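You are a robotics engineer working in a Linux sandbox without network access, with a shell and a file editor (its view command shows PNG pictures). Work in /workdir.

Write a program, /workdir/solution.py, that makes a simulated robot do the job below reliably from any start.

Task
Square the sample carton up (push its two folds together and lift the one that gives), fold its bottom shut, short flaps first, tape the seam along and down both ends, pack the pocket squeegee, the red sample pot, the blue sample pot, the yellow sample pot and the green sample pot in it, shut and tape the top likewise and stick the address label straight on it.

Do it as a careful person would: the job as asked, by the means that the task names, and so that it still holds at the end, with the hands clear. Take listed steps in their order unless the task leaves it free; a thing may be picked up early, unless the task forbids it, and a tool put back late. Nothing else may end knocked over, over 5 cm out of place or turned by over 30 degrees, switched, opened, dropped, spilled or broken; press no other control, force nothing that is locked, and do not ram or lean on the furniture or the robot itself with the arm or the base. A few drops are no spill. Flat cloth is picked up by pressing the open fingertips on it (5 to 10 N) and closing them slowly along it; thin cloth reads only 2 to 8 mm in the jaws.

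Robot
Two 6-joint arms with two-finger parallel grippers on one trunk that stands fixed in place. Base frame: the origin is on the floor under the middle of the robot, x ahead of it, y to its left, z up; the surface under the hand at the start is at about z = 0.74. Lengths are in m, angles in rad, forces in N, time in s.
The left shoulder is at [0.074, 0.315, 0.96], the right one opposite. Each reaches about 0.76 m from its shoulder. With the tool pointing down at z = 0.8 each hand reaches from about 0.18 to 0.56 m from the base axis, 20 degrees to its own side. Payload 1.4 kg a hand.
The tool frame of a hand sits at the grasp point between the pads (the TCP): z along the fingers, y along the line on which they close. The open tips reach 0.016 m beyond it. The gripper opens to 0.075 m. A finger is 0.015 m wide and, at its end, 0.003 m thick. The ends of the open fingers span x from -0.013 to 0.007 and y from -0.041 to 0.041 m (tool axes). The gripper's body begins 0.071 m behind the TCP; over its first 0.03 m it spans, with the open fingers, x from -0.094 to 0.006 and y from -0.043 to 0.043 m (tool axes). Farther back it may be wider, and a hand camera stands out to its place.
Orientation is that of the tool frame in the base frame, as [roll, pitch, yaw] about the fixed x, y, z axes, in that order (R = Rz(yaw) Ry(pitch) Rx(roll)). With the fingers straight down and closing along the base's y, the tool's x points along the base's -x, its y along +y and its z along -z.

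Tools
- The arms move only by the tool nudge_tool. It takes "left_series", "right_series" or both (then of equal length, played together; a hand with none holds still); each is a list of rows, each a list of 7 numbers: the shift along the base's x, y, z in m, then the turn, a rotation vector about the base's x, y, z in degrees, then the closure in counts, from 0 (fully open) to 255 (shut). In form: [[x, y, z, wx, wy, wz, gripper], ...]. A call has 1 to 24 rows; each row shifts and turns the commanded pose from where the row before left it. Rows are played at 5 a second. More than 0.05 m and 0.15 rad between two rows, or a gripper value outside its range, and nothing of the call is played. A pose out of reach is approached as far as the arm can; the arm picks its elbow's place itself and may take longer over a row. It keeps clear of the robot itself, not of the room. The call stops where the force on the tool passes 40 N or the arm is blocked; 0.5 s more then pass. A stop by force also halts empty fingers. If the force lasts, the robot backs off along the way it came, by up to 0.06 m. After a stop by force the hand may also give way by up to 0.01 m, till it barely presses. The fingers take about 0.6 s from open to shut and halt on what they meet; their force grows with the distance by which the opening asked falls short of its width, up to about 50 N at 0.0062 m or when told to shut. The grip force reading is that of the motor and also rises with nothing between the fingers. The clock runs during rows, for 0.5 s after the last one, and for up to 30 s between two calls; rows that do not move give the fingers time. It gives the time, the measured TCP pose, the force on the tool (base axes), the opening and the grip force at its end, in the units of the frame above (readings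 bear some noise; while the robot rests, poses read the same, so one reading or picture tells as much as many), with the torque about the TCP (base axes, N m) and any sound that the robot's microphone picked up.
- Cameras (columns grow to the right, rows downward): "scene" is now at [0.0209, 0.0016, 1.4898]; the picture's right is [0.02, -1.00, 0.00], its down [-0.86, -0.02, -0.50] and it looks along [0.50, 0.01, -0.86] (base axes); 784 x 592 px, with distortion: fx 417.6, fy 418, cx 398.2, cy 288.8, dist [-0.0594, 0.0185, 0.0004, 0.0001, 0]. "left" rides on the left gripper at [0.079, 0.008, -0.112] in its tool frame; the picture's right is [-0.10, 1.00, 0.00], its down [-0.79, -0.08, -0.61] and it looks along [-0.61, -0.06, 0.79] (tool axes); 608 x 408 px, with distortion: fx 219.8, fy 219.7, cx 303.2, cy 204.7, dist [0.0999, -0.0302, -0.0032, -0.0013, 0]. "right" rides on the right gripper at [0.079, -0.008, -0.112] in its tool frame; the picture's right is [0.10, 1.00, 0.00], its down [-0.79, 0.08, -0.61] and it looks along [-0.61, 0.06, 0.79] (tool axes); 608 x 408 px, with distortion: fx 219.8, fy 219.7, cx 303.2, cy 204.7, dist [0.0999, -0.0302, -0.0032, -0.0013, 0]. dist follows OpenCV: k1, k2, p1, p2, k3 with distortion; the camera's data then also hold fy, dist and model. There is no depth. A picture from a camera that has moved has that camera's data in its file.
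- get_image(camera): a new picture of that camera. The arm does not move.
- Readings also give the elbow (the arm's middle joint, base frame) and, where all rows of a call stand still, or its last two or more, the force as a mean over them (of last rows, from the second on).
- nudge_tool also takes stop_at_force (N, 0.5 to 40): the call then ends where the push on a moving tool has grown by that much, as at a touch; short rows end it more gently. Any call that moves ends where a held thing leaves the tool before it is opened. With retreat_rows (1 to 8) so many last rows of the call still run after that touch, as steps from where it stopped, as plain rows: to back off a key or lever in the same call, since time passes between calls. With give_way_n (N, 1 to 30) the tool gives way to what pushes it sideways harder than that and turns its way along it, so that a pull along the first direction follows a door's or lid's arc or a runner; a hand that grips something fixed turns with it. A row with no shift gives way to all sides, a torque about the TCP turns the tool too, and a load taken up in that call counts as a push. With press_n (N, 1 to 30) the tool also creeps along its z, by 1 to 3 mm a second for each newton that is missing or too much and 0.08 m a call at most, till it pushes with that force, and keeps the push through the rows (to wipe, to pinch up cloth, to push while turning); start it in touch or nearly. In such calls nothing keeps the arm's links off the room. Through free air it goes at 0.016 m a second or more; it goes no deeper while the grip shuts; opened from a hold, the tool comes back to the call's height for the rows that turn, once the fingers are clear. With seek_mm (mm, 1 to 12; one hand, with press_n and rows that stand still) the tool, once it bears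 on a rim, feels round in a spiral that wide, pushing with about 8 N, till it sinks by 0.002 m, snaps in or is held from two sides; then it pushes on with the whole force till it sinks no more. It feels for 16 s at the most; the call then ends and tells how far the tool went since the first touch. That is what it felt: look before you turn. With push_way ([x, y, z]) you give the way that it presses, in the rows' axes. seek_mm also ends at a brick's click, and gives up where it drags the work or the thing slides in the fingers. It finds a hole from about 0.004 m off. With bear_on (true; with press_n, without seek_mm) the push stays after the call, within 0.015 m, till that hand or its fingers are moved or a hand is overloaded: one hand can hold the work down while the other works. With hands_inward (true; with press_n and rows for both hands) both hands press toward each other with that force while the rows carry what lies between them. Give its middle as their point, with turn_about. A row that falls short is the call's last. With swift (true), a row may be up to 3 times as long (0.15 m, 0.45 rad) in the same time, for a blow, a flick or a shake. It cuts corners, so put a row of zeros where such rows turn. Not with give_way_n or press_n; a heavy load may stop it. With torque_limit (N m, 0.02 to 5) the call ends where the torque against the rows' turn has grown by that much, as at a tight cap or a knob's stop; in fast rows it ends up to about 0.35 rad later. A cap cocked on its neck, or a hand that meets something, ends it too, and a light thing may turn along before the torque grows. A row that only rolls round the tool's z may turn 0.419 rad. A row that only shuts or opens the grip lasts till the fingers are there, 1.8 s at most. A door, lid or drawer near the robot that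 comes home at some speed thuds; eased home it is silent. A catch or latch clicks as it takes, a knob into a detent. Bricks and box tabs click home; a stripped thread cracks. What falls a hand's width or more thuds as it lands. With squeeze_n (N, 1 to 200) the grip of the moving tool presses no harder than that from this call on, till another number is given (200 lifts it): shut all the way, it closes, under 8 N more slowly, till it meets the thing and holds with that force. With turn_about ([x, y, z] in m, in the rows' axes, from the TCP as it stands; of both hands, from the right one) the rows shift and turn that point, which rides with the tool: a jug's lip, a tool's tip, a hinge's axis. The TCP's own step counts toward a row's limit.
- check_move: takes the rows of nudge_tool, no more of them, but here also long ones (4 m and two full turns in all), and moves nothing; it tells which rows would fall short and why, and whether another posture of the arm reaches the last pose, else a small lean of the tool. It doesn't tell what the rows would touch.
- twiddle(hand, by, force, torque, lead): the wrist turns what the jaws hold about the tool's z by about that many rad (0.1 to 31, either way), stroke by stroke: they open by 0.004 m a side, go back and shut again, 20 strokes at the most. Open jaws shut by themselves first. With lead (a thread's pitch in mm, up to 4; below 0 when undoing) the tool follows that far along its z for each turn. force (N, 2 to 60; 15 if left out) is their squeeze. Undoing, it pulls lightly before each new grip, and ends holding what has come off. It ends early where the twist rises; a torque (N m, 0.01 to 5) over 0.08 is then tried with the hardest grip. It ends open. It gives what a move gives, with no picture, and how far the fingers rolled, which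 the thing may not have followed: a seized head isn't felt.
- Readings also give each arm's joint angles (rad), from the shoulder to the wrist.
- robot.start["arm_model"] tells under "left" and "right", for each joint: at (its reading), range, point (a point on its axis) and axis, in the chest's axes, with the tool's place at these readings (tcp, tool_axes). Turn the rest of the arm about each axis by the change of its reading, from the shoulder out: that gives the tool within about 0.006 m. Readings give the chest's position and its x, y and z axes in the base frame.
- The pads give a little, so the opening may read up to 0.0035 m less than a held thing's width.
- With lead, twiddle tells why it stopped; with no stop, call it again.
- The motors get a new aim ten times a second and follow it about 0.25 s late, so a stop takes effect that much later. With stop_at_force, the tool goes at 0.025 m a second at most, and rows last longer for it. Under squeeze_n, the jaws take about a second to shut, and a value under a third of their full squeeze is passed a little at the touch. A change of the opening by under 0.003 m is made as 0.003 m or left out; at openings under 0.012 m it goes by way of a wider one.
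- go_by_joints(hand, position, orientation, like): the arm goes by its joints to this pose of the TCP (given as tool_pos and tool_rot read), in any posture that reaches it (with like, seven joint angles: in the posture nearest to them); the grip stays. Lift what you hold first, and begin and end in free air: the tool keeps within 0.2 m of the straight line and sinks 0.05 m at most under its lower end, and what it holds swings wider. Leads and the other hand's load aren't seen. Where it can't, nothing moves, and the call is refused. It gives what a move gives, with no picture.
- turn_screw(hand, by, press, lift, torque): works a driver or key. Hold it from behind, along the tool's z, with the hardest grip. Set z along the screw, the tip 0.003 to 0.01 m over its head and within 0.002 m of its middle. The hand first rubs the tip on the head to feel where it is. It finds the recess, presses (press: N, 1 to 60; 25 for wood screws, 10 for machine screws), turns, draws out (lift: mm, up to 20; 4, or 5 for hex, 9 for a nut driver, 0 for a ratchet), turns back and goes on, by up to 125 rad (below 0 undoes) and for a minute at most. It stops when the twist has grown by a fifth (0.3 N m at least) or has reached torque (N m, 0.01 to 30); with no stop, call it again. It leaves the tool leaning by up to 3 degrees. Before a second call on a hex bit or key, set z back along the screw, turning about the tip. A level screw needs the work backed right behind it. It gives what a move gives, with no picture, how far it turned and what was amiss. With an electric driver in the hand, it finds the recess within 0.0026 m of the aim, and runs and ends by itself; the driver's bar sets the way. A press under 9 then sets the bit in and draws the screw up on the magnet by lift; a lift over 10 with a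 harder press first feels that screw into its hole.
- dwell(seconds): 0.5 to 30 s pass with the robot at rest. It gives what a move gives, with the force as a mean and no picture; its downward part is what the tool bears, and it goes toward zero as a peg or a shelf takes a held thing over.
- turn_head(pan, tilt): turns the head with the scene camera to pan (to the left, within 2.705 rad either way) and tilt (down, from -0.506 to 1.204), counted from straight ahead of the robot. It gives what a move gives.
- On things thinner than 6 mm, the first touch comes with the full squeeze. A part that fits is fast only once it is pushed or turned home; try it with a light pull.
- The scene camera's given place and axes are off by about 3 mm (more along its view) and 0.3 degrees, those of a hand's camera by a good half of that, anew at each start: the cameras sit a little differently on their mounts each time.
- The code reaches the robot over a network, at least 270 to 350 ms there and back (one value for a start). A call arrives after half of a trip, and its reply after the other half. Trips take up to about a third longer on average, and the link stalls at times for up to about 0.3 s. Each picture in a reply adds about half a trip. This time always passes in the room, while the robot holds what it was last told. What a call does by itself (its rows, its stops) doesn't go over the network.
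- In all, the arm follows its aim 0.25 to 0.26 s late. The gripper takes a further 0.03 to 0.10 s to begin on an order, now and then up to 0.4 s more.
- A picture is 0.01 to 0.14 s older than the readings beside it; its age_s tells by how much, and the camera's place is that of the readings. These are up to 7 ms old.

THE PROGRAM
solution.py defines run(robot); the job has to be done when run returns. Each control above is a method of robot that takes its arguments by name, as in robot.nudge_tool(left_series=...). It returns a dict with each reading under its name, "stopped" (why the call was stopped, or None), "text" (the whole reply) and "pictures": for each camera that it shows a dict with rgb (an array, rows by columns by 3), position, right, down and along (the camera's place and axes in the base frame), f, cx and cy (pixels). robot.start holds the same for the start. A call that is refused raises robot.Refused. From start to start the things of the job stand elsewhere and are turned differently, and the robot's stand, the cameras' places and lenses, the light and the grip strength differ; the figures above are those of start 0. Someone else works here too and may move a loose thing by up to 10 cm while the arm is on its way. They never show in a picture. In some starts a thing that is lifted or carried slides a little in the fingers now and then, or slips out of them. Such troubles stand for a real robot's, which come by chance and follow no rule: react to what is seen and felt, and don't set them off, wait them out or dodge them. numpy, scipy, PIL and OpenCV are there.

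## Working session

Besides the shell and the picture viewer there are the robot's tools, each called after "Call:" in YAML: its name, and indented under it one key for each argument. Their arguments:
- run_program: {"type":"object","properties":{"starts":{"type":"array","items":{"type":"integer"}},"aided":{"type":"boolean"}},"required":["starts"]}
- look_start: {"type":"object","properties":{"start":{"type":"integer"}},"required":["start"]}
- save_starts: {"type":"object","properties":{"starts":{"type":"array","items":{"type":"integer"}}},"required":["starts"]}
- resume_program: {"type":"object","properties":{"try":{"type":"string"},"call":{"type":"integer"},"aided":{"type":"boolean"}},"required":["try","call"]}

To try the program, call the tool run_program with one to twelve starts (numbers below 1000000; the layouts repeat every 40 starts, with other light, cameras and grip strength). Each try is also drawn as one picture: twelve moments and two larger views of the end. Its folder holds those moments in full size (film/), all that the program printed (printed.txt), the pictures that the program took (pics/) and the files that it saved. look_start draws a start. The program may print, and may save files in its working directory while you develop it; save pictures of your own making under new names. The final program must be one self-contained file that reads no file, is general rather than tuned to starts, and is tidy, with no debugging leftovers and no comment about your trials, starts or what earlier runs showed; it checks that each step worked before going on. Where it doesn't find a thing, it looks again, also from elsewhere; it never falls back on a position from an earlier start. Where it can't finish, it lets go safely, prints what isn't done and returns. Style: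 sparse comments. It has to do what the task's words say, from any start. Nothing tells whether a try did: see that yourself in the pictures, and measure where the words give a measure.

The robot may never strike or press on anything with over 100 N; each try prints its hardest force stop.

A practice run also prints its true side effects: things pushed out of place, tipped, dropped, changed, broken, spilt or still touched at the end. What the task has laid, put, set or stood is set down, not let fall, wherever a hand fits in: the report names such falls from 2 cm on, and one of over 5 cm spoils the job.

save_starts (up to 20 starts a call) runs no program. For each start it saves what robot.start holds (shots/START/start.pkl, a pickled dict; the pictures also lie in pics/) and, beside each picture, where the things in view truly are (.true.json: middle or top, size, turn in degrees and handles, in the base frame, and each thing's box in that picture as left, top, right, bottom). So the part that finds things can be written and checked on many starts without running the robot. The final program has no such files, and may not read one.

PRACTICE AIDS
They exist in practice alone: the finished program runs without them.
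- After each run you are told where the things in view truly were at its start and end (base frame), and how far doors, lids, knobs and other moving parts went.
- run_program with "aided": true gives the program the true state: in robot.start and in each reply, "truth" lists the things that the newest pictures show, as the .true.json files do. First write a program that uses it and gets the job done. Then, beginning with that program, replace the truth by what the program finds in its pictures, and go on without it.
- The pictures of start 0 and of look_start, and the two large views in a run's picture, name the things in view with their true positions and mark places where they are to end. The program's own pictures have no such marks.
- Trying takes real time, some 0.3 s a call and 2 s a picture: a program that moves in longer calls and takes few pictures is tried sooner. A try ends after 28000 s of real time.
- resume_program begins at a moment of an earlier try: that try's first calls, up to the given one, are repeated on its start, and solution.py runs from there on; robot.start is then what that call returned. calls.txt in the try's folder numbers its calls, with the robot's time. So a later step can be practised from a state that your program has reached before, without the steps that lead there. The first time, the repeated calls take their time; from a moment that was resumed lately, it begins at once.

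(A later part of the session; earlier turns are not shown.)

Call:
run_program:
  starts: [112,102,90,81,82,83,84,85,86,87]

```text
start 112: the program ran to its end; ended at 2291 s after 1061 calls; force stops 0; side effects: none; picture: runs/081_start112/film.png
truly, at the start (base frame, m): sample carton middle [0.33, 0.001, 0.742], turned -100.0 degrees; pocket squeegee middle [0.433, 0.28, 0.755], turned -16.0 degrees; sample carton inside top [0.286, 0.01, 0.818], turned -100.0 degrees; red sample pot middle [0.419, 0.369, 0.765], turned -31.0 degrees; blue sample pot middle [0.5, 0.341, 0.765], turned -22.0 degrees; yellow sample pot middle [0.447, 0.449, 0.765], turned -13.0 degrees; green sample pot middle [0.528, 0.421, 0.765], turned -4.0 degrees; address label middle [0.484, -0.35, 0.815], turned -90.0 degrees; sample carton left bottom flap middle [0.252, 0.047, 0.748], turned to 0.0 degrees (shut 90.0, open 0.0); sample carton front bottom flap middle [0.242, 0.018, 0.742], turned to 0.0 degrees (shut 90.0, open 0.0); sample carton left wall middle [0.335, 0.031, 0.748], turned to 2.0 degrees (shut 90.0, open 0.0); sample carton back bottom flap middle [0.215, -0.13, 0.751], turned to 0.0 degrees (shut 90.0, open 0.0); sample carton back wall middle [0.302, -0.146, 0.751], turned to 178.0 degrees (shut 90.0, open 0.0); sample carton left top flap middle [0.419, 0.016, 0.748], turned to 0.0 degrees (shut 90.0, open 0.0); sample carton front top flap middle [0.417, -0.015, 0.742], turned to 0.0 degrees (shut 90.0, open 0.0); sample carton back top flap middle [0.39, -0.162, 0.751], turned to 0.0 degrees (shut 90.0, open 0.0)
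truly, at the end (base frame, m): green sample pot middle [0.342, -0.157, 0.768], turned -116.0 degrees; address label middle [0.338, -0.085, 0.845], turned -2.0 degrees; red tape gun middle [0.367, -0.498, 0.769], turned 15.0 degrees; goods tray middle [0.459, 0.355, 0.746], turned -19.0 degrees; label feeder middle [0.51, -0.35, 0.777], turned -90.0 degrees; sample carton right wall middle [0.364, -0.194, 0.792], turned to 87.5 degrees (shut 90.0, open 0.0); sample carton right top flap middle [0.364, -0.156, 0.839], turned to 89.9 degrees (shut 90.0, open 0.0)
truly, parts that move: sample carton left bottom flap turns from 90 (shut) to 0 (open) degrees: 0 at the start, 0 to 149.7 on the way, 89.7 at the end; sample carton front bottom flap turns from 90 (shut) to 0 (open) degrees: 0 at the start, -0.7 to 90.4 on the way, 90 at the end; sample carton left wall turns from 90 (shut) to 0 (open) degrees: 2 at the start, 2 to 135 on the way, 87.5 at the end; sample carton back bottom flap turns from 90 (shut) to 0 (open) degrees: 0 at the start, 0 to 90.4 on the way, 90.1 at the end; sample carton back wall turns from 90 (shut) to 0 (open) degrees: 178 at the start, 45 to 178 on the way, 92.5 at the end; sample carton left top flap turns from 90 (shut) to 0 (open) degrees: 0 at the start, -46.3 to 151 on the way, 91.7 at the end; sample carton front top flap turns from 90 (shut) to 0 (open) degrees: 0 at the start, -14.2 to 90.4 on the way, 90.2 at the end; sample carton back top flap turns from 90 (shut) to 0 (open) degrees: 0 at the start, -23 to 90.4 on the way, 90.2 at the end

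start 102: the program ran to its end; ended at 1909 s after 878 calls; force stops 0; side effects: none; picture: runs/081_start102/film.png
truly, at the start (base frame, m): sample carton middle [0.517, 0.077, 0.742], turned -82.0 degrees; pocket squeegee middle [0.56, 0.3, 0.755], turned 45.0 degrees; sample carton inside top [0.473, 0.071, 0.818], turned -82.0 degrees; red sample pot middle [0.476, 0.331, 0.765], turned 30.0 degrees; blue sample pot middle [0.54, 0.388, 0.765], turned 39.0 degrees; yellow sample pot middle [0.419, 0.395, 0.765], turned 48.0 degrees; green sample pot middle [0.484, 0.452, 0.765], turned 57.0 degrees; address label middle [0.684, -0.35, 0.815], turned -90.0 degrees; sample carton back bottom flap middle [0.451, -0.084, 0.751], turned to 0.0 degrees (shut 90.0, open 0.0); sample carton front bottom flap middle [0.429, 0.064, 0.742], turned to 0.0 degrees (shut 90.0, open 0.0); sample carton left bottom flap middle [0.429, 0.095, 0.748], turned to 0.0 degrees (shut 90.0, open 0.0); sample carton back wall middle [0.539, -0.071, 0.751], turned to 178.0 degrees (shut 90.0, open 0.0); sample carton left wall middle [0.513, 0.107, 0.748], turned to 2.0 degrees (shut 90.0, open 0.0); sample carton back top flap middle [0.627, -0.058, 0.751], turned to 0.0 degrees (shut 90.0, open 0.0); sample carton left top flap middle [0.597, 0.12, 0.748], turned to 0.0 degrees (shut 90.0, open 0.0); goods tray middle [0.508, 0.36, 0.746], turned 42.0 degrees
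truly, at the end (base frame, m): sample carton middle [0.536, -0.04, 0.792], turned -91.0 degrees; green sample pot middle [0.434, -0.112, 0.768], turned -55.0 degrees; address label middle [0.434, -0.041, 0.845], turned -1.0 degrees; red tape gun middle [0.549, -0.473, 0.769], turned 2.0 degrees; goods tray middle [0.508, 0.359, 0.746], turned 42.0 degrees
truly, parts that move: sample carton back bottom flap turns from 90 (shut) to 0 (open) degrees: 0 at the start, -1.5 to 90.3 on the way, 90.1 at the end; sample carton front bottom flap turns from 90 (shut) to 0 (open) degrees: 0 at the start, -1.5 to 90.3 on the way, 90 at the end; sample carton left bottom flap turns from 90 (shut) to 0 (open) degrees: 0 at the start, 0 to 148.5 on the way, 89.7 at the end; sample carton back wall turns from 90 (shut) to 0 (open) degrees: 178 at the start, 45 to 178 on the way, 92.5 at the end; sample carton left wall turns from 90 (shut) to 0 (open) degrees: 2 at the start, 2 to 135 on the way, 87.5 at the end; sample carton back top flap turns from 90 (shut) to 0 (open) degrees: 0 at the start, -23.7 to 90.3 on the way, 90.2 at the end; sample carton left top flap turns from 90 (shut) to 0 (open) degrees: 0 at the start, -49.1 to 149.4 on the way, 90.7 at the end; sample carton front top flap turns from 90 (shut) to 0 (open) degrees: 0 at the start, -14.2 to 90.3 on the way, 90.2 at the end

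start 90: the program ran to its end; ended at 1125 s after 493 calls; force stops 0; side effects: pocket squeegee was let fall 3 cm into its place; picture: runs/081_start90/film.png
truly, at the start (base frame, m): sample carton middle [0.452, 0.03, 0.742], turned -93.0 degrees; pocket squeegee middle [0.637, 0.424, 0.755], turned 161.0 degrees; sample carton inside top [0.408, 0.032, 0.818], turned -93.0 degrees; red sample pot middle [0.647, 0.335, 0.765], turned 146.0 degrees; blue sample pot middle [0.567, 0.368, 0.765], turned 155.0 degrees; yellow sample pot middle [0.614, 0.256, 0.765], turned 164.0 degrees; green sample pot middle [0.535, 0.289, 0.765], turned 173.0 degrees; address label middle [0.634, -0.35, 0.815], turned -90.0 degrees; sample carton back bottom flap middle [0.355, -0.115, 0.751], turned to 0.0 degrees (shut 90.0, open 0.0); sample carton front bottom flap middle [0.363, 0.035, 0.742], turned to 0.0 degrees (shut 90.0, open 0.0); sample carton left bottom flap middle [0.369, 0.065, 0.748], turned to 0.0 degrees (shut 90.0, open 0.0); sample carton back wall middle [0.444, -0.12, 0.751], turned to 178.0 degrees (shut 90.0, open 0.0); sample carton left wall middle [0.454, 0.06, 0.748], turned to 2.0 degrees (shut 90.0, open 0.0); sample carton back top flap middle [0.532, -0.125, 0.751], turned to 0.0 degrees (shut 90.0, open 0.0); sample carton front top flap middle [0.541, 0.025, 0.742], turned to 0.0 degrees (shut 90.0, open 0.0); sample carton left top flap middle [0.539, 0.055, 0.748], turned to 0.0 degrees (shut 90.0, open 0.0)
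truly, at the end (base frame, m): sample carton middle [0.452, -0.009, 0.792], turned -77.0 degrees; pocket squeegee middle [0.588, 0.305, 0.778], turned 16.0 degrees; red sample pot middle [0.651, 0.336, 0.765], turned 148.0 degrees; blue sample pot middle [0.538, 0.331, 0.765], turned 155.0 degrees; yellow sample pot middle [0.615, 0.256, 0.765], turned 164.0 degrees; green sample pot middle [0.531, 0.279, 0.765], turned -175.0 degrees; address label middle [0.634, -0.35, 0.815], turned -90.0 degrees; red tape gun middle [0.497, -0.525, 0.769], turned 20.0 degrees; sample carton right top flap middle [0.405, -0.148, 0.874], turned to -24.7 degrees (shut 90.0, open 0.0); goods tray middle [0.607, 0.351, 0.746], turned 158.0 degrees
truly, parts that move: sample carton back bottom flap turns from 90 (shut) to 0 (open) degrees: 0 at the start, 0 to 90.4 on the way, 90.2 at the end; sample carton front bottom flap turns from 90 (shut) to 0 (open) degrees: 0 at the start, -0.8 to 90.4 on the way, 90.2 at the end; sample carton left bottom flap turns from 90 (shut) to 0 (open) degrees: 0 at the start, 0 to 149.3 on the way, 89.9 at the end; sample carton back wall turns from 90 (shut) to 0 (open) degrees: 178 at the start, 45 to 178 on the way, 92 at the end; sample carton left wall turns from 90 (shut) to 0 (open) degrees: 2 at the start, 2 to 135 on the way, 88 at the end; sample carton back top flap turns from 90 (shut) to 0 (open) degrees: 0 at the start, -0.9 to 2.7 on the way, 0.6 at the end; sample carton front top flap turns from 90 (shut) to 0 (open) degrees: 0 at the start, -0.7 to 4.1 on the way, 0.7 at the end; sample carton left top flap turns from 90 (shut) to 0 (open) degrees: 0 at the start, -47.7 to 1.4 on the way, -21.8 at the end
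Stopped, as not found: squeegee. Not done: pack the squeegee; pack the red pot; pack the blue pot; pack the yellow pot; pack the green pot; fold the short top flaps; fold the long top flaps; tape the top; stick the label on; lay the tape gun as it lay

start 81: the program ran to its end; ended at 1962 s after 905 calls; force stops 0; side effects: none; picture: runs/081_start81/film.png
truly, at the start (base frame, m): sample carton middle [0.386, 0.077, 0.742], turned -105.0 degrees; pocket squeegee middle [0.378, 0.477, 0.755], turned -144.0 degrees; sample carton inside top [0.343, 0.089, 0.818], turned -105.0 degrees; red sample pot middle [0.457, 0.433, 0.765], turned -159.0 degrees; blue sample pot middle [0.385, 0.387, 0.765], turned -150.0 degrees; yellow sample pot middle [0.503, 0.362, 0.765], turned -141.0 degrees; green sample pot middle [0.431, 0.315, 0.765], turned -132.0 degrees; address label middle [0.534, -0.3, 0.815], turned -90.0 degrees; sample carton back bottom flap middle [0.262, -0.045, 0.751], turned to 0.0 degrees (shut 90.0, open 0.0); sample carton front bottom flap middle [0.3, 0.1, 0.742], turned to 0.0 degrees (shut 90.0, open 0.0); sample carton back wall middle [0.348, -0.068, 0.751], turned to 178.0 degrees (shut 90.0, open 0.0); sample carton left bottom flap middle [0.311, 0.128, 0.748], turned to 0.0 degrees (shut 90.0, open 0.0); sample carton left wall middle [0.394, 0.106, 0.748], turned to 2.0 degrees (shut 90.0, open 0.0); goods tray middle [0.421, 0.41, 0.746], turned -147.0 degrees; sample carton back top flap middle [0.434, -0.09, 0.751], turned to 0.0 degrees (shut 90.0, open 0.0); sample carton front top flap middle [0.472, 0.055, 0.742], turned to 0.0 degrees (shut 90.0, open 0.0)
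truly, at the end (base frame, m): sample carton middle [0.487, -0.063, 0.792], turned -92.0 degrees; green sample pot middle [0.385, -0.135, 0.768], turned 122.0 degrees; address label middle [0.386, -0.059, 0.845], turned -2.0 degrees; red tape gun middle [0.413, -0.459, 0.769], turned 22.0 degrees; goods tray middle [0.421, 0.41, 0.746], turned -147.0 degrees; label feeder middle [0.56, -0.3, 0.777], turned -90.0 degrees; sample carton right wall middle [0.407, -0.169, 0.792], turned to 88.8 degrees (shut 90.0, open 0.0); sample carton right top flap middle [0.408, -0.131, 0.839], turned to 90.0 degrees (shut 90.0, open 0.0)
truly, parts that move: sample carton back bottom flap turns from 90 (shut) to 0 (open) degrees: 0 at the start, -1.2 to 90.4 on the way, 90.2 at the end; sample carton front bottom flap turns from 90 (shut) to 0 (open) degrees: 0 at the start, -0.8 to 90.4 on the way, 90 at the end; sample carton back wall turns from 90 (shut) to 0 (open) degrees: 178 at the start, 45 to 178 on the way, 91.2 at the end; sample carton left bottom flap turns from 90 (shut) to 0 (open) degrees: 0 at the start, 0 to 150.4 on the way, 89.7 at the end; sample carton left wall turns from 90 (shut) to 0 (open) degrees: 2 at the start, 2 to 135 on the way, 88.8 at the end; sample carton back top flap turns from 90 (shut) to 0 (open) degrees: 0 at the start, -22.9 to 90.4 on the way, 90.3 at the end; sample carton front top flap turns from 90 (shut) to 0 (open) degrees: 0 at the start, -13.7 to 90.4 on the way, 90.2 at the end; sample carton left top flap turns from 90 (shut) to 0 (open) degrees: 0 at the start, -46.8 to 150.8 on the way, 91.5 at the end

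start 82: the program ran to its end; ended at 1957 s after 895 calls; force stops 0; side effects: none; picture: runs/081_start82/film.png
truly, at the start (base frame, m): sample carton middle [0.342, 0.01, 0.742], turned -101.0 degrees; pocket squeegee middle [0.424, 0.354, 0.755], turned 111.0 degrees; sample carton inside top [0.298, 0.019, 0.818], turned -101.0 degrees; red sample pot middle [0.362, 0.289, 0.765], turned 96.0 degrees; blue sample pot middle [0.336, 0.371, 0.765], turned 105.0 degrees; yellow sample pot middle [0.281, 0.263, 0.765], turned 114.0 degrees; green sample pot middle [0.255, 0.345, 0.765], turned 123.0 degrees; address label middle [0.446, -0.339, 0.815], turned -94.0 degrees; sample carton left bottom flap middle [0.265, 0.056, 0.748], turned to 0.0 degrees (shut 90.0, open 0.0); sample carton front bottom flap middle [0.255, 0.027, 0.742], turned to 0.0 degrees (shut 90.0, open 0.0); sample carton left wall middle [0.348, 0.039, 0.748], turned to 2.0 degrees (shut 90.0, open 0.0); goods tray middle [0.349, 0.33, 0.746], turned 108.0 degrees; sample carton back bottom flap middle [0.226, -0.12, 0.751], turned to 0.0 degrees (shut 90.0, open 0.0); sample carton back wall middle [0.313, -0.137, 0.751], turned to 178.0 degrees (shut 90.0, open 0.0); sample carton left top flap middle [0.431, 0.023, 0.748], turned to 0.0 degrees (shut 90.0, open 0.0); sample carton front top flap middle [0.429, -0.007, 0.742], turned to 0.0 degrees (shut 90.0, open 0.0)
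truly, at the end (base frame, m): sample carton middle [0.49, -0.06, 0.792], turned -92.0 degrees; green sample pot middle [0.387, -0.134, 0.768], turned -48.0 degrees; address label middle [0.389, -0.061, 0.845], turned -1.0 degrees; red tape gun middle [0.379, -0.506, 0.769], turned 14.0 degrees; goods tray middle [0.349, 0.33, 0.746], turned 108.0 degrees; label feeder middle [0.472, -0.341, 0.777], turned -94.0 degrees; sample carton right wall middle [0.409, -0.167, 0.792], turned to 87.5 degrees (shut 90.0, open 0.0); sample carton right top flap middle [0.409, -0.129, 0.839], turned to 89.9 degrees (shut 90.0, open 0.0)
truly, parts that move: sample carton left bottom flap turns from 90 (shut) to 0 (open) degrees: 0 at the start, 0 to 150.8 on the way, 89.7 at the end; sample carton front bottom flap turns from 90 (shut) to 0 (open) degrees: 0 at the start, -0.5 to 90.4 on the way, 90 at the end; sample carton left wall turns from 90 (shut) to 0 (open) degrees: 2 at the start, 2 to 135 on the way, 87.5 at the end; sample carton back bottom flap turns from 90 (shut) to 0 (open) degrees: 0 at the start, 0 to 90.4 on the way, 90.1 at the end; sample carton back wall turns from 90 (shut) to 0 (open) degrees: 178 at the start, 45 to 178 on the way, 92.5 at the end; sample carton left top flap turns from 90 (shut) to 0 (open) degrees: 0 at the start, -47.5 to 150.9 on the way, 91.6 at the end; sample carton front top flap turns from 90 (shut) to 0 (open) degrees: 0 at the start, -12.5 to 90.4 on the way, 90.2 at the end; sample carton back top flap turns from 90 (shut) to 0 (open) degrees: 0 at the start, -21.2 to 90.4 on the way, 90.2 at the end

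start 83: the program ran to its end; ended at 2159 s after 966 calls; force stops 0; side effects: none; picture: runs/081_start83/film.png
truly, at the start (base frame, m): sample carton middle [0.448, -0.046, 0.742], turned -96.0 degrees; pocket squeegee middle [0.521, 0.208, 0.755], turned 9.0 degrees; sample carton inside top [0.403, -0.041, 0.818], turned -96.0 degrees; red sample pot middle [0.47, 0.282, 0.765], turned -6.0 degrees; blue sample pot middle [0.556, 0.292, 0.765], turned 3.0 degrees; yellow sample pot middle [0.461, 0.367, 0.765], turned 12.0 degrees; green sample pot middle [0.546, 0.376, 0.765], turned 21.0 degrees; address label middle [0.634, -0.4, 0.815], turned -90.0 degrees; sample carton left bottom flap middle [0.366, -0.006, 0.748], turned to 0.0 degrees (shut 90.0, open 0.0); sample carton front bottom flap middle [0.359, -0.036, 0.742], turned to 0.0 degrees (shut 90.0, open 0.0); sample carton back bottom flap middle [0.343, -0.185, 0.751], turned to 0.0 degrees (shut 90.0, open 0.0); sample carton left wall middle [0.451, -0.016, 0.748], turned to 2.0 degrees (shut 90.0, open 0.0); sample carton back wall middle [0.431, -0.195, 0.751], turned to 178.0 degrees (shut 90.0, open 0.0); sample carton left top flap middle [0.535, -0.025, 0.748], turned to 0.0 degrees (shut 90.0, open 0.0); sample carton front top flap middle [0.536, -0.055, 0.742], turned to 0.0 degrees (shut 90.0, open 0.0); sample carton back top flap middle [0.519, -0.204, 0.751], turned to 0.0 degrees (shut 90.0, open 0.0)
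truly, at the end (base frame, m): sample carton middle [0.49, -0.059, 0.792], turned -91.0 degrees; green sample pot middle [0.388, -0.131, 0.768], turned -86.0 degrees; address label middle [0.387, -0.06, 0.845], turned -2.0 degrees; red tape gun middle [0.499, -0.572, 0.769], turned 23.0 degrees; goods tray middle [0.513, 0.287, 0.746], turned 6.0 degrees; sample carton right wall middle [0.411, -0.168, 0.792], turned to 87.5 degrees (shut 90.0, open 0.0); sample carton right top flap middle [0.41, -0.13, 0.839], turned to 89.9 degrees (shut 90.0, open 0.0)
truly, parts that move: sample carton left bottom flap turns from 90 (shut) to 0 (open) degrees: 0 at the start, 0 to 150.2 on the way, 89.7 at the end; sample carton front bottom flap turns from 90 (shut) to 0 (open) degrees: 0 at the start, 0 to 90.4 on the way, 90 at the end; sample carton back bottom flap turns from 90 (shut) to 0 (open) degrees: 0 at the start, 0 to 90.5 on the way, 90.2 at the end; sample carton left wall turns from 90 (shut) to 0 (open) degrees: 2 at the start, 2 to 135 on the way, 87.5 at the end; sample carton back wall turns from 90 (shut) to 0 (open) degrees: 178 at the start, 45 to 178 on the way, 92.5 at the end; sample carton left top flap turns from 90 (shut) to 0 (open) degrees: 0 at the start, -48.2 to 150.5 on the way, 91.3 at the end; sample carton front top flap turns from 90 (shut) to 0 (open) degrees: 0 at the start, -14.7 to 90.3 on the way, 90.2 at the end; sample carton back top flap turns from 90 (shut) to 0 (open) degrees: 0 at the start, -23 to 90.3 on the way, 90.2 at the end

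start 84: the program ran to its end; ended at 2112 s after 990 calls; force stops 0; side effects: none; picture: runs/081_start84/film.png
truly, at the start (base frame, m): sample carton middle [0.406, -0.065, 0.742], turned -123.0 degrees; pocket squeegee middle [0.517, 0.255, 0.755], turned 124.0 degrees; sample carton inside top [0.369, -0.041, 0.818], turned -123.0 degrees; red sample pot middle [0.471, 0.178, 0.765], turned 109.0 degrees; blue sample pot middle [0.427, 0.252, 0.765], turned 118.0 degrees; yellow sample pot middle [0.397, 0.135, 0.765], turned 127.0 degrees; green sample pot middle [0.354, 0.209, 0.765], turned 136.0 degrees; address label middle [0.534, -0.45, 0.815], turned -90.0 degrees; sample carton back bottom flap middle [0.25, -0.142, 0.751], turned to 0.0 degrees (shut 90.0, open 0.0); sample carton back wall middle [0.325, -0.191, 0.751], turned to 178.0 degrees (shut 90.0, open 0.0); sample carton front bottom flap middle [0.332, -0.017, 0.742], turned to 0.0 degrees (shut 90.0, open 0.0); sample carton left bottom flap middle [0.352, 0.006, 0.748], turned to 0.0 degrees (shut 90.0, open 0.0); sample carton left wall middle [0.423, -0.04, 0.748], turned to 2.0 degrees (shut 90.0, open 0.0); sample carton back top flap middle [0.399, -0.239, 0.751], turned to 0.0 degrees (shut 90.0, open 0.0); sample carton front top flap middle [0.481, -0.114, 0.742], turned to 0.0 degrees (shut 90.0, open 0.0); sample carton left top flap middle [0.494, -0.086, 0.748], turned to 0.0 degrees (shut 90.0, open 0.0)
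truly, at the end (base frame, m): sample carton middle [0.49, -0.063, 0.792], turned -93.0 degrees; green sample pot middle [0.386, -0.13, 0.768], turned 40.0 degrees; address label middle [0.38, -0.059, 0.845], turned -3.0 degrees; red tape gun middle [0.393, -0.621, 0.769], turned 13.0 degrees; label feeder middle [0.56, -0.45, 0.777], turned -90.0 degrees; sample carton right wall middle [0.407, -0.167, 0.792], turned to 88.7 degrees (shut 90.0, open 0.0); goods tray middle [0.448, 0.217, 0.746], turned 120.0 degrees; sample carton right top flap middle [0.408, -0.129, 0.839], turned to 89.9 degrees (shut 90.0, open 0.0)
truly, parts that move: sample carton back bottom flap turns from 90 (shut) to 0 (open) degrees: 0 at the start, 0 to 90.4 on the way, 90.2 at the end; sample carton back wall turns from 90 (shut) to 0 (open) degrees: 178 at the start, 45 to 178 on the way, 91.3 at the end; sample carton front bottom flap turns from 90 (shut) to 0 (open) degrees: 0 at the start, -0.5 to 90.4 on the way, 90 at the end; sample carton left bottom flap turns from 90 (shut) to 0 (open) degrees: 0 at the start, 0 to 150 on the way, 89.7 at the end; sample carton left wall turns from 90 (shut) to 0 (open) degrees: 2 at the start, 2 to 135 on the way, 88.7 at the end; sample carton back top flap turns from 90 (shut) to 0 (open) degrees: 0 at the start, -22.6 to 90.4 on the way, 90.2 at the end; sample carton front top flap turns from 90 (shut) to 0 (open) degrees: 0 at the start, -12.3 to 90.4 on the way, 90.2 at the end; sample carton left top flap turns from 90 (shut) to 0 (open) degrees: 0 at the start, -49 to 150.6 on the way, 91.4 at the end

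start 85: the program ran to its end; ended at 2246 s after 1049 calls; force stops 0; side effects: none; picture: runs/081_start85/film.png
truly, at the start (base frame, m): sample carton middle [0.49, 0.011, 0.742], turned -81.0 degrees; pocket squeegee middle [0.65, 0.386, 0.755], turned 128.0 degrees; sample carton inside top [0.446, 0.004, 0.818], turned -81.0 degrees; red sample pot middle [0.609, 0.306, 0.765], turned 113.0 degrees; blue sample pot middle [0.561, 0.376, 0.765], turned 122.0 degrees; yellow sample pot middle [0.539, 0.257, 0.765], turned 131.0 degrees; green sample pot middle [0.491, 0.328, 0.765], turned 140.0 degrees; address label middle [0.602, -0.335, 0.815], turned -89.0 degrees; sample carton front bottom flap middle [0.402, -0.003, 0.742], turned to 0.0 degrees (shut 90.0, open 0.0); sample carton left bottom flap middle [0.402, 0.027, 0.748], turned to 0.0 degrees (shut 90.0, open 0.0); sample carton back bottom flap middle [0.425, -0.151, 0.751], turned to 0.0 degrees (shut 90.0, open 0.0); sample carton left wall middle [0.485, 0.04, 0.748], turned to 2.0 degrees (shut 90.0, open 0.0); sample carton back wall middle [0.513, -0.138, 0.751], turned to 178.0 degrees (shut 90.0, open 0.0); sample carton left top flap middle [0.569, 0.053, 0.748], turned to 0.0 degrees (shut 90.0, open 0.0); sample carton front top flap middle [0.578, 0.024, 0.742], turned to 0.0 degrees (shut 90.0, open 0.0); sample carton back top flap middle [0.601, -0.124, 0.751], turned to 0.0 degrees (shut 90.0, open 0.0)
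truly, at the end (base frame, m): green sample pot middle [0.38, -0.129, 0.768], turned 30.0 degrees; address label middle [0.381, -0.057, 0.845], turned -2.0 degrees; red tape gun middle [0.51, -0.525, 0.769], turned 28.0 degrees; sample carton right wall middle [0.402, -0.167, 0.792], turned to 88.8 degrees (shut 90.0, open 0.0); sample carton right top flap middle [0.403, -0.129, 0.839], turned to 89.9 degrees (shut 90.0, open 0.0); goods tray middle [0.605, 0.345, 0.746], turned 126.0 degrees
truly, parts that move: sample carton front bottom flap turns from 90 (shut) to 0 (open) degrees: 0 at the start, -0.1 to 90.4 on the way, 90 at the end; sample carton left bottom flap turns from 90 (shut) to 0 (open) degrees: 0 at the start, 0 to 148.7 on the way, 89.7 at the end; sample carton back bottom flap turns from 90 (shut) to 0 (open) degrees: 0 at the start, 0 to 90.3 on the way, 90.2 at the end; sample carton left wall turns from 90 (shut) to 0 (open) degrees: 2 at the start, 2 to 135 on the way, 88.7 at the end; sample carton back wall turns from 90 (shut) to 0 (open) degrees: 178 at the start, 45 to 178 on the way, 91.2 at the end; sample carton left top flap turns from 90 (shut) to 0 (open) degrees: 0 at the start, -49.1 to 149.7 on the way, 91 at the end; sample carton front top flap turns from 90 (shut) to 0 (open) degrees: 0 at the start, -14.7 to 90.4 on the way, 90.2 at the end; sample carton back top flap turns from 90 (shut) to 0 (open) degrees: 0 at the start, -22.6 to 90.4 on the way, 90.2 at the end

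start 86: the program ran to its end; ended at 2036 s after 933 calls; force stops 0; side effects: none; picture: runs/081_start86/film.png
truly, at the start (base frame, m): sample carton middle [0.452, -0.03, 0.742], turned -65.0 degrees; pocket squeegee middle [0.518, 0.208, 0.755], turned 92.0 degrees; sample carton inside top [0.412, -0.049, 0.818], turned -65.0 degrees; red sample pot middle [0.438, 0.167, 0.765], turned 77.0 degrees; blue sample pot middle [0.44, 0.253, 0.765], turned 86.0 degrees; yellow sample pot middle [0.353, 0.169, 0.765], turned 95.0 degrees; green sample pot middle [0.355, 0.255, 0.765], turned 104.0 degrees; address label middle [0.586, -0.378, 0.815], turned -94.0 degrees; sample carton left bottom flap middle [0.362, -0.039, 0.748], turned to 0.0 degrees (shut 90.0, open 0.0); sample carton front bottom flap middle [0.372, -0.068, 0.742], turned to 0.0 degrees (shut 90.0, open 0.0); sample carton back bottom flap middle [0.435, -0.203, 0.751], turned to 0.0 degrees (shut 90.0, open 0.0); sample carton left wall middle [0.439, -0.003, 0.748], turned to 2.0 degrees (shut 90.0, open 0.0); sample carton back wall middle [0.516, -0.166, 0.751], turned to 178.0 degrees (shut 90.0, open 0.0); sample carton left top flap middle [0.516, 0.033, 0.748], turned to 0.0 degrees (shut 90.0, open 0.0); sample carton front top flap middle [0.533, 0.008, 0.742], turned to 0.0 degrees (shut 90.0, open 0.0); goods tray middle [0.439, 0.21, 0.746], turned 89.0 degrees
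truly, at the end (base frame, m): green sample pot middle [0.384, -0.133, 0.768], turned 16.0 degrees; address label middle [0.383, -0.059, 0.845], turned 0.0 degrees; red tape gun middle [0.518, -0.544, 0.769], turned 0.0 degrees; goods tray middle [0.438, 0.21, 0.746], turned 89.0 degrees; sample carton right wall middle [0.41, -0.17, 0.792], turned to 89.4 degrees (shut 90.0, open 0.0); label feeder middle [0.612, -0.38, 0.777], turned -94.0 degrees; sample carton right top flap middle [0.41, -0.132, 0.839], turned to 89.9 degrees (shut 90.0, open 0.0)
truly, parts that move: sample carton left bottom flap turns from 90 (shut) to 0 (open) degrees: 0 at the start, 0 to 149.7 on the way, 89.7 at the end; sample carton front bottom flap turns from 90 (shut) to 0 (open) degrees: 0 at the start, -1.3 to 90.4 on the way, 90 at the end; sample carton back bottom flap turns from 90 (shut) to 0 (open) degrees: 0 at the start, -1.1 to 90.4 on the way, 90.2 at the end; sample carton left wall turns from 90 (shut) to 0 (open) degrees: 2 at the start, 2 to 135 on the way, 89.4 at the end; sample carton back wall turns from 90 (shut) to 0 (open) degrees: 178 at the start, 45 to 178 on the way, 90.6 at the end; sample carton left top flap turns from 90 (shut) to 0 (open) degrees: 0 at the start, -46 to 149 on the way, 90.3 at the end; sample carton front top flap turns from 90 (shut) to 0 (open) degrees: 0 at the start, -12.1 to 90.3 on the way, 90.2 at the end; sample carton back top flap turns from 90 (shut) to 0 (open) degrees: 0 at the start, -22.9 to 90.3 on the way, 90.2 at the end

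start 87: the program ran to its end; ended at 1880 s after 878 calls; force stops 0; side effects: none; picture: runs/081_start87/film.png
truly, at the start (base frame, m): sample carton middle [0.489, 0.037, 0.742], turned -79.0 degrees; pocket squeegee middle [0.443, 0.408, 0.755], turned 150.0 degrees; sample carton inside top [0.445, 0.029, 0.818], turned -79.0 degrees; red sample pot middle [0.437, 0.318, 0.765], turned 135.0 degrees; blue sample pot middle [0.364, 0.365, 0.765], turned 144.0 degrees; yellow sample pot middle [0.391, 0.247, 0.765], turned 153.0 degrees; green sample pot middle [0.319, 0.293, 0.765], turned 162.0 degrees; address label middle [0.584, -0.3, 0.815], turned -90.0 degrees; sample carton front bottom flap middle [0.402, 0.02, 0.742], turned to 0.0 degrees (shut 90.0, open 0.0); sample carton left bottom flap middle [0.4, 0.051, 0.748], turned to 0.0 degrees (shut 90.0, open 0.0); sample carton back bottom flap middle [0.429, -0.127, 0.751], turned to 0.0 degrees (shut 90.0, open 0.0); goods tray middle [0.4, 0.341, 0.746], turned 147.0 degrees; sample carton left wall middle [0.483, 0.066, 0.748], turned to 2.0 degrees (shut 90.0, open 0.0); sample carton back wall middle [0.517, -0.11, 0.751], turned to 178.0 degrees (shut 90.0, open 0.0); sample carton left top flap middle [0.567, 0.082, 0.748], turned to 0.0 degrees (shut 90.0, open 0.0); sample carton front top flap middle [0.576, 0.053, 0.742], turned to 0.0 degrees (shut 90.0, open 0.0)
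truly, at the end (base frame, m): sample carton middle [0.492, -0.062, 0.792], turned -92.0 degrees; green sample pot middle [0.392, -0.129, 0.768], turned 112.0 degrees; address label middle [0.39, -0.06, 0.845], turned -2.0 degrees; red tape gun middle [0.452, -0.456, 0.769], turned 27.0 degrees; goods tray middle [0.401, 0.342, 0.746], turned 147.0 degrees; sample carton right wall middle [0.411, -0.168, 0.792], turned to 88.2 degrees (shut 90.0, open 0.0); sample carton right top flap middle [0.411, -0.13, 0.839], turned to 89.9 degrees (shut 90.0, open 0.0)
truly, parts that move: sample carton front bottom flap turns from 90 (shut) to 0 (open) degrees: 0 at the start, -0.4 to 90.4 on the way, 90 at the end; sample carton left bottom flap turns from 90 (shut) to 0 (open) degrees: 0 at the start, 0 to 149.4 on the way, 89.7 at the end; sample carton back bottom flap turns from 90 (shut) to 0 (open) degrees: 0 at the start, 0 to 90.4 on the way, 90 at the end; sample carton left wall turns from 90 (shut) to 0 (open) degrees: 2 at the start, 2 to 135 on the way, 88.2 at the end; sample carton back wall turns from 90 (shut) to 0 (open) degrees: 178 at the start, 45 to 178 on the way, 91.8 at the end; sample carton left top flap turns from 90 (shut) to 0 (open) degrees: 0 at the start, -50.5 to 150.6 on the way, 91.3 at the end; sample carton front top flap turns from 90 (shut) to 0 (open) degrees: 0 at the start, -13.8 to 90.4 on the way, 90.2 at the end; sample carton back top flap turns from 90 (shut) to 0 (open) degrees: 0 at the start, -21 to 90.4 on the way, 90.2 at the end
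```

```bash
cd /workdir; cp solution.py dev/final_081.py; for d in runs/081_*; do echo $d: $(cat $d/printed.txt | head -c 400); done; ls runs/081_start90 runs/081_start90/pics | tail -50; tail -40 runs/081_start90/calls.txt | cut -c1-200
```

```text
runs/081_start102:
runs/081_start112:
runs/081_start81:
runs/081_start82:
runs/081_start83:
runs/081_start84:
runs/081_start85:
runs/081_start86:
runs/081_start87:
runs/081_start90: Stopped, as not found: squeegee. Not done: pack the squeegee; pack the red pot; pack the blue pot; pack the yellow pot; pack the green pot; fold the short top flaps; fold the long top flaps; tape the top; stick the label on; lay the tape gun as it lay
452_scene.json
452_scene.png
462_scene.json
462_scene.png
464_scene.json
464_scene.png
467_left.json
467_left.png
482_scene.json
482_scene.png
484_scene.json
484_scene.png
486_scene.json
486_scene.png
488_scene.json
488_scene.png
490_left.json
490_left.png
492_left.json
492_left.png
494_left.json
494_left.png
497_scene.json
497_scene.png
499_scene.json
499_scene.png
501_scene.json
501_scene.png
503_scene.json
503_scene.png
505_left.json
505_left.png
507_left.json
507_left.png
509_left.json
509_left.png
512_scene.json
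512_scene.png
514_scene.json
514_scene.png
516_scene.json
516_scene.png
518_scene.json
518_scene.png
520_left.json
520_left.png
522_left.json
522_left.png
524_left.json
524_left.png
454 1036.7 s get_image
455 1040.4 s turn_head
456 1040.8 s get_image
457 1045.6 s nudge_tool
458 1046.0 s get_image
459 1050.0 s nudge_tool
460 1050.4 s get_image
461 1055.5 s nudge_tool
462 1055.9 s get_image
463 1059.5 s nudge_tool
464 1061.3 s turn_head
465 1061.7 s get_image
466 1065.1 s turn_head
467 1065.5 s get_image
468 1069.5 s turn_head
469 1069.8 s get_image
470 1073.4 s turn_head
471 1073.7 s get_image
472 1078.5 s nudge_tool
473 1078.9 s get_image
474 1082.8 s nudge_tool
475 1083.2 s get_image
476 1088.4 s nudge_tool
477 1088.8 s get_image
478 1092.4 s nudge_tool
479 1094.3 s turn_head
480 1094.7 s get_image
481 1097.9 s turn_head
482 1098.3 s get_image
483 1102.3 s turn_head
484 1102.7 s get_image
485 1106.2 s turn_head
486 1106.5 s get_image
487 1111.2 s nudge_tool
488 1111.6 s get_image
489 1115.8 s nudge_tool
490 1116.1 s get_image
491 1121.3 s nudge_tool
492 1121.7 s get_image
493 1125.3 s nudge_tool
```

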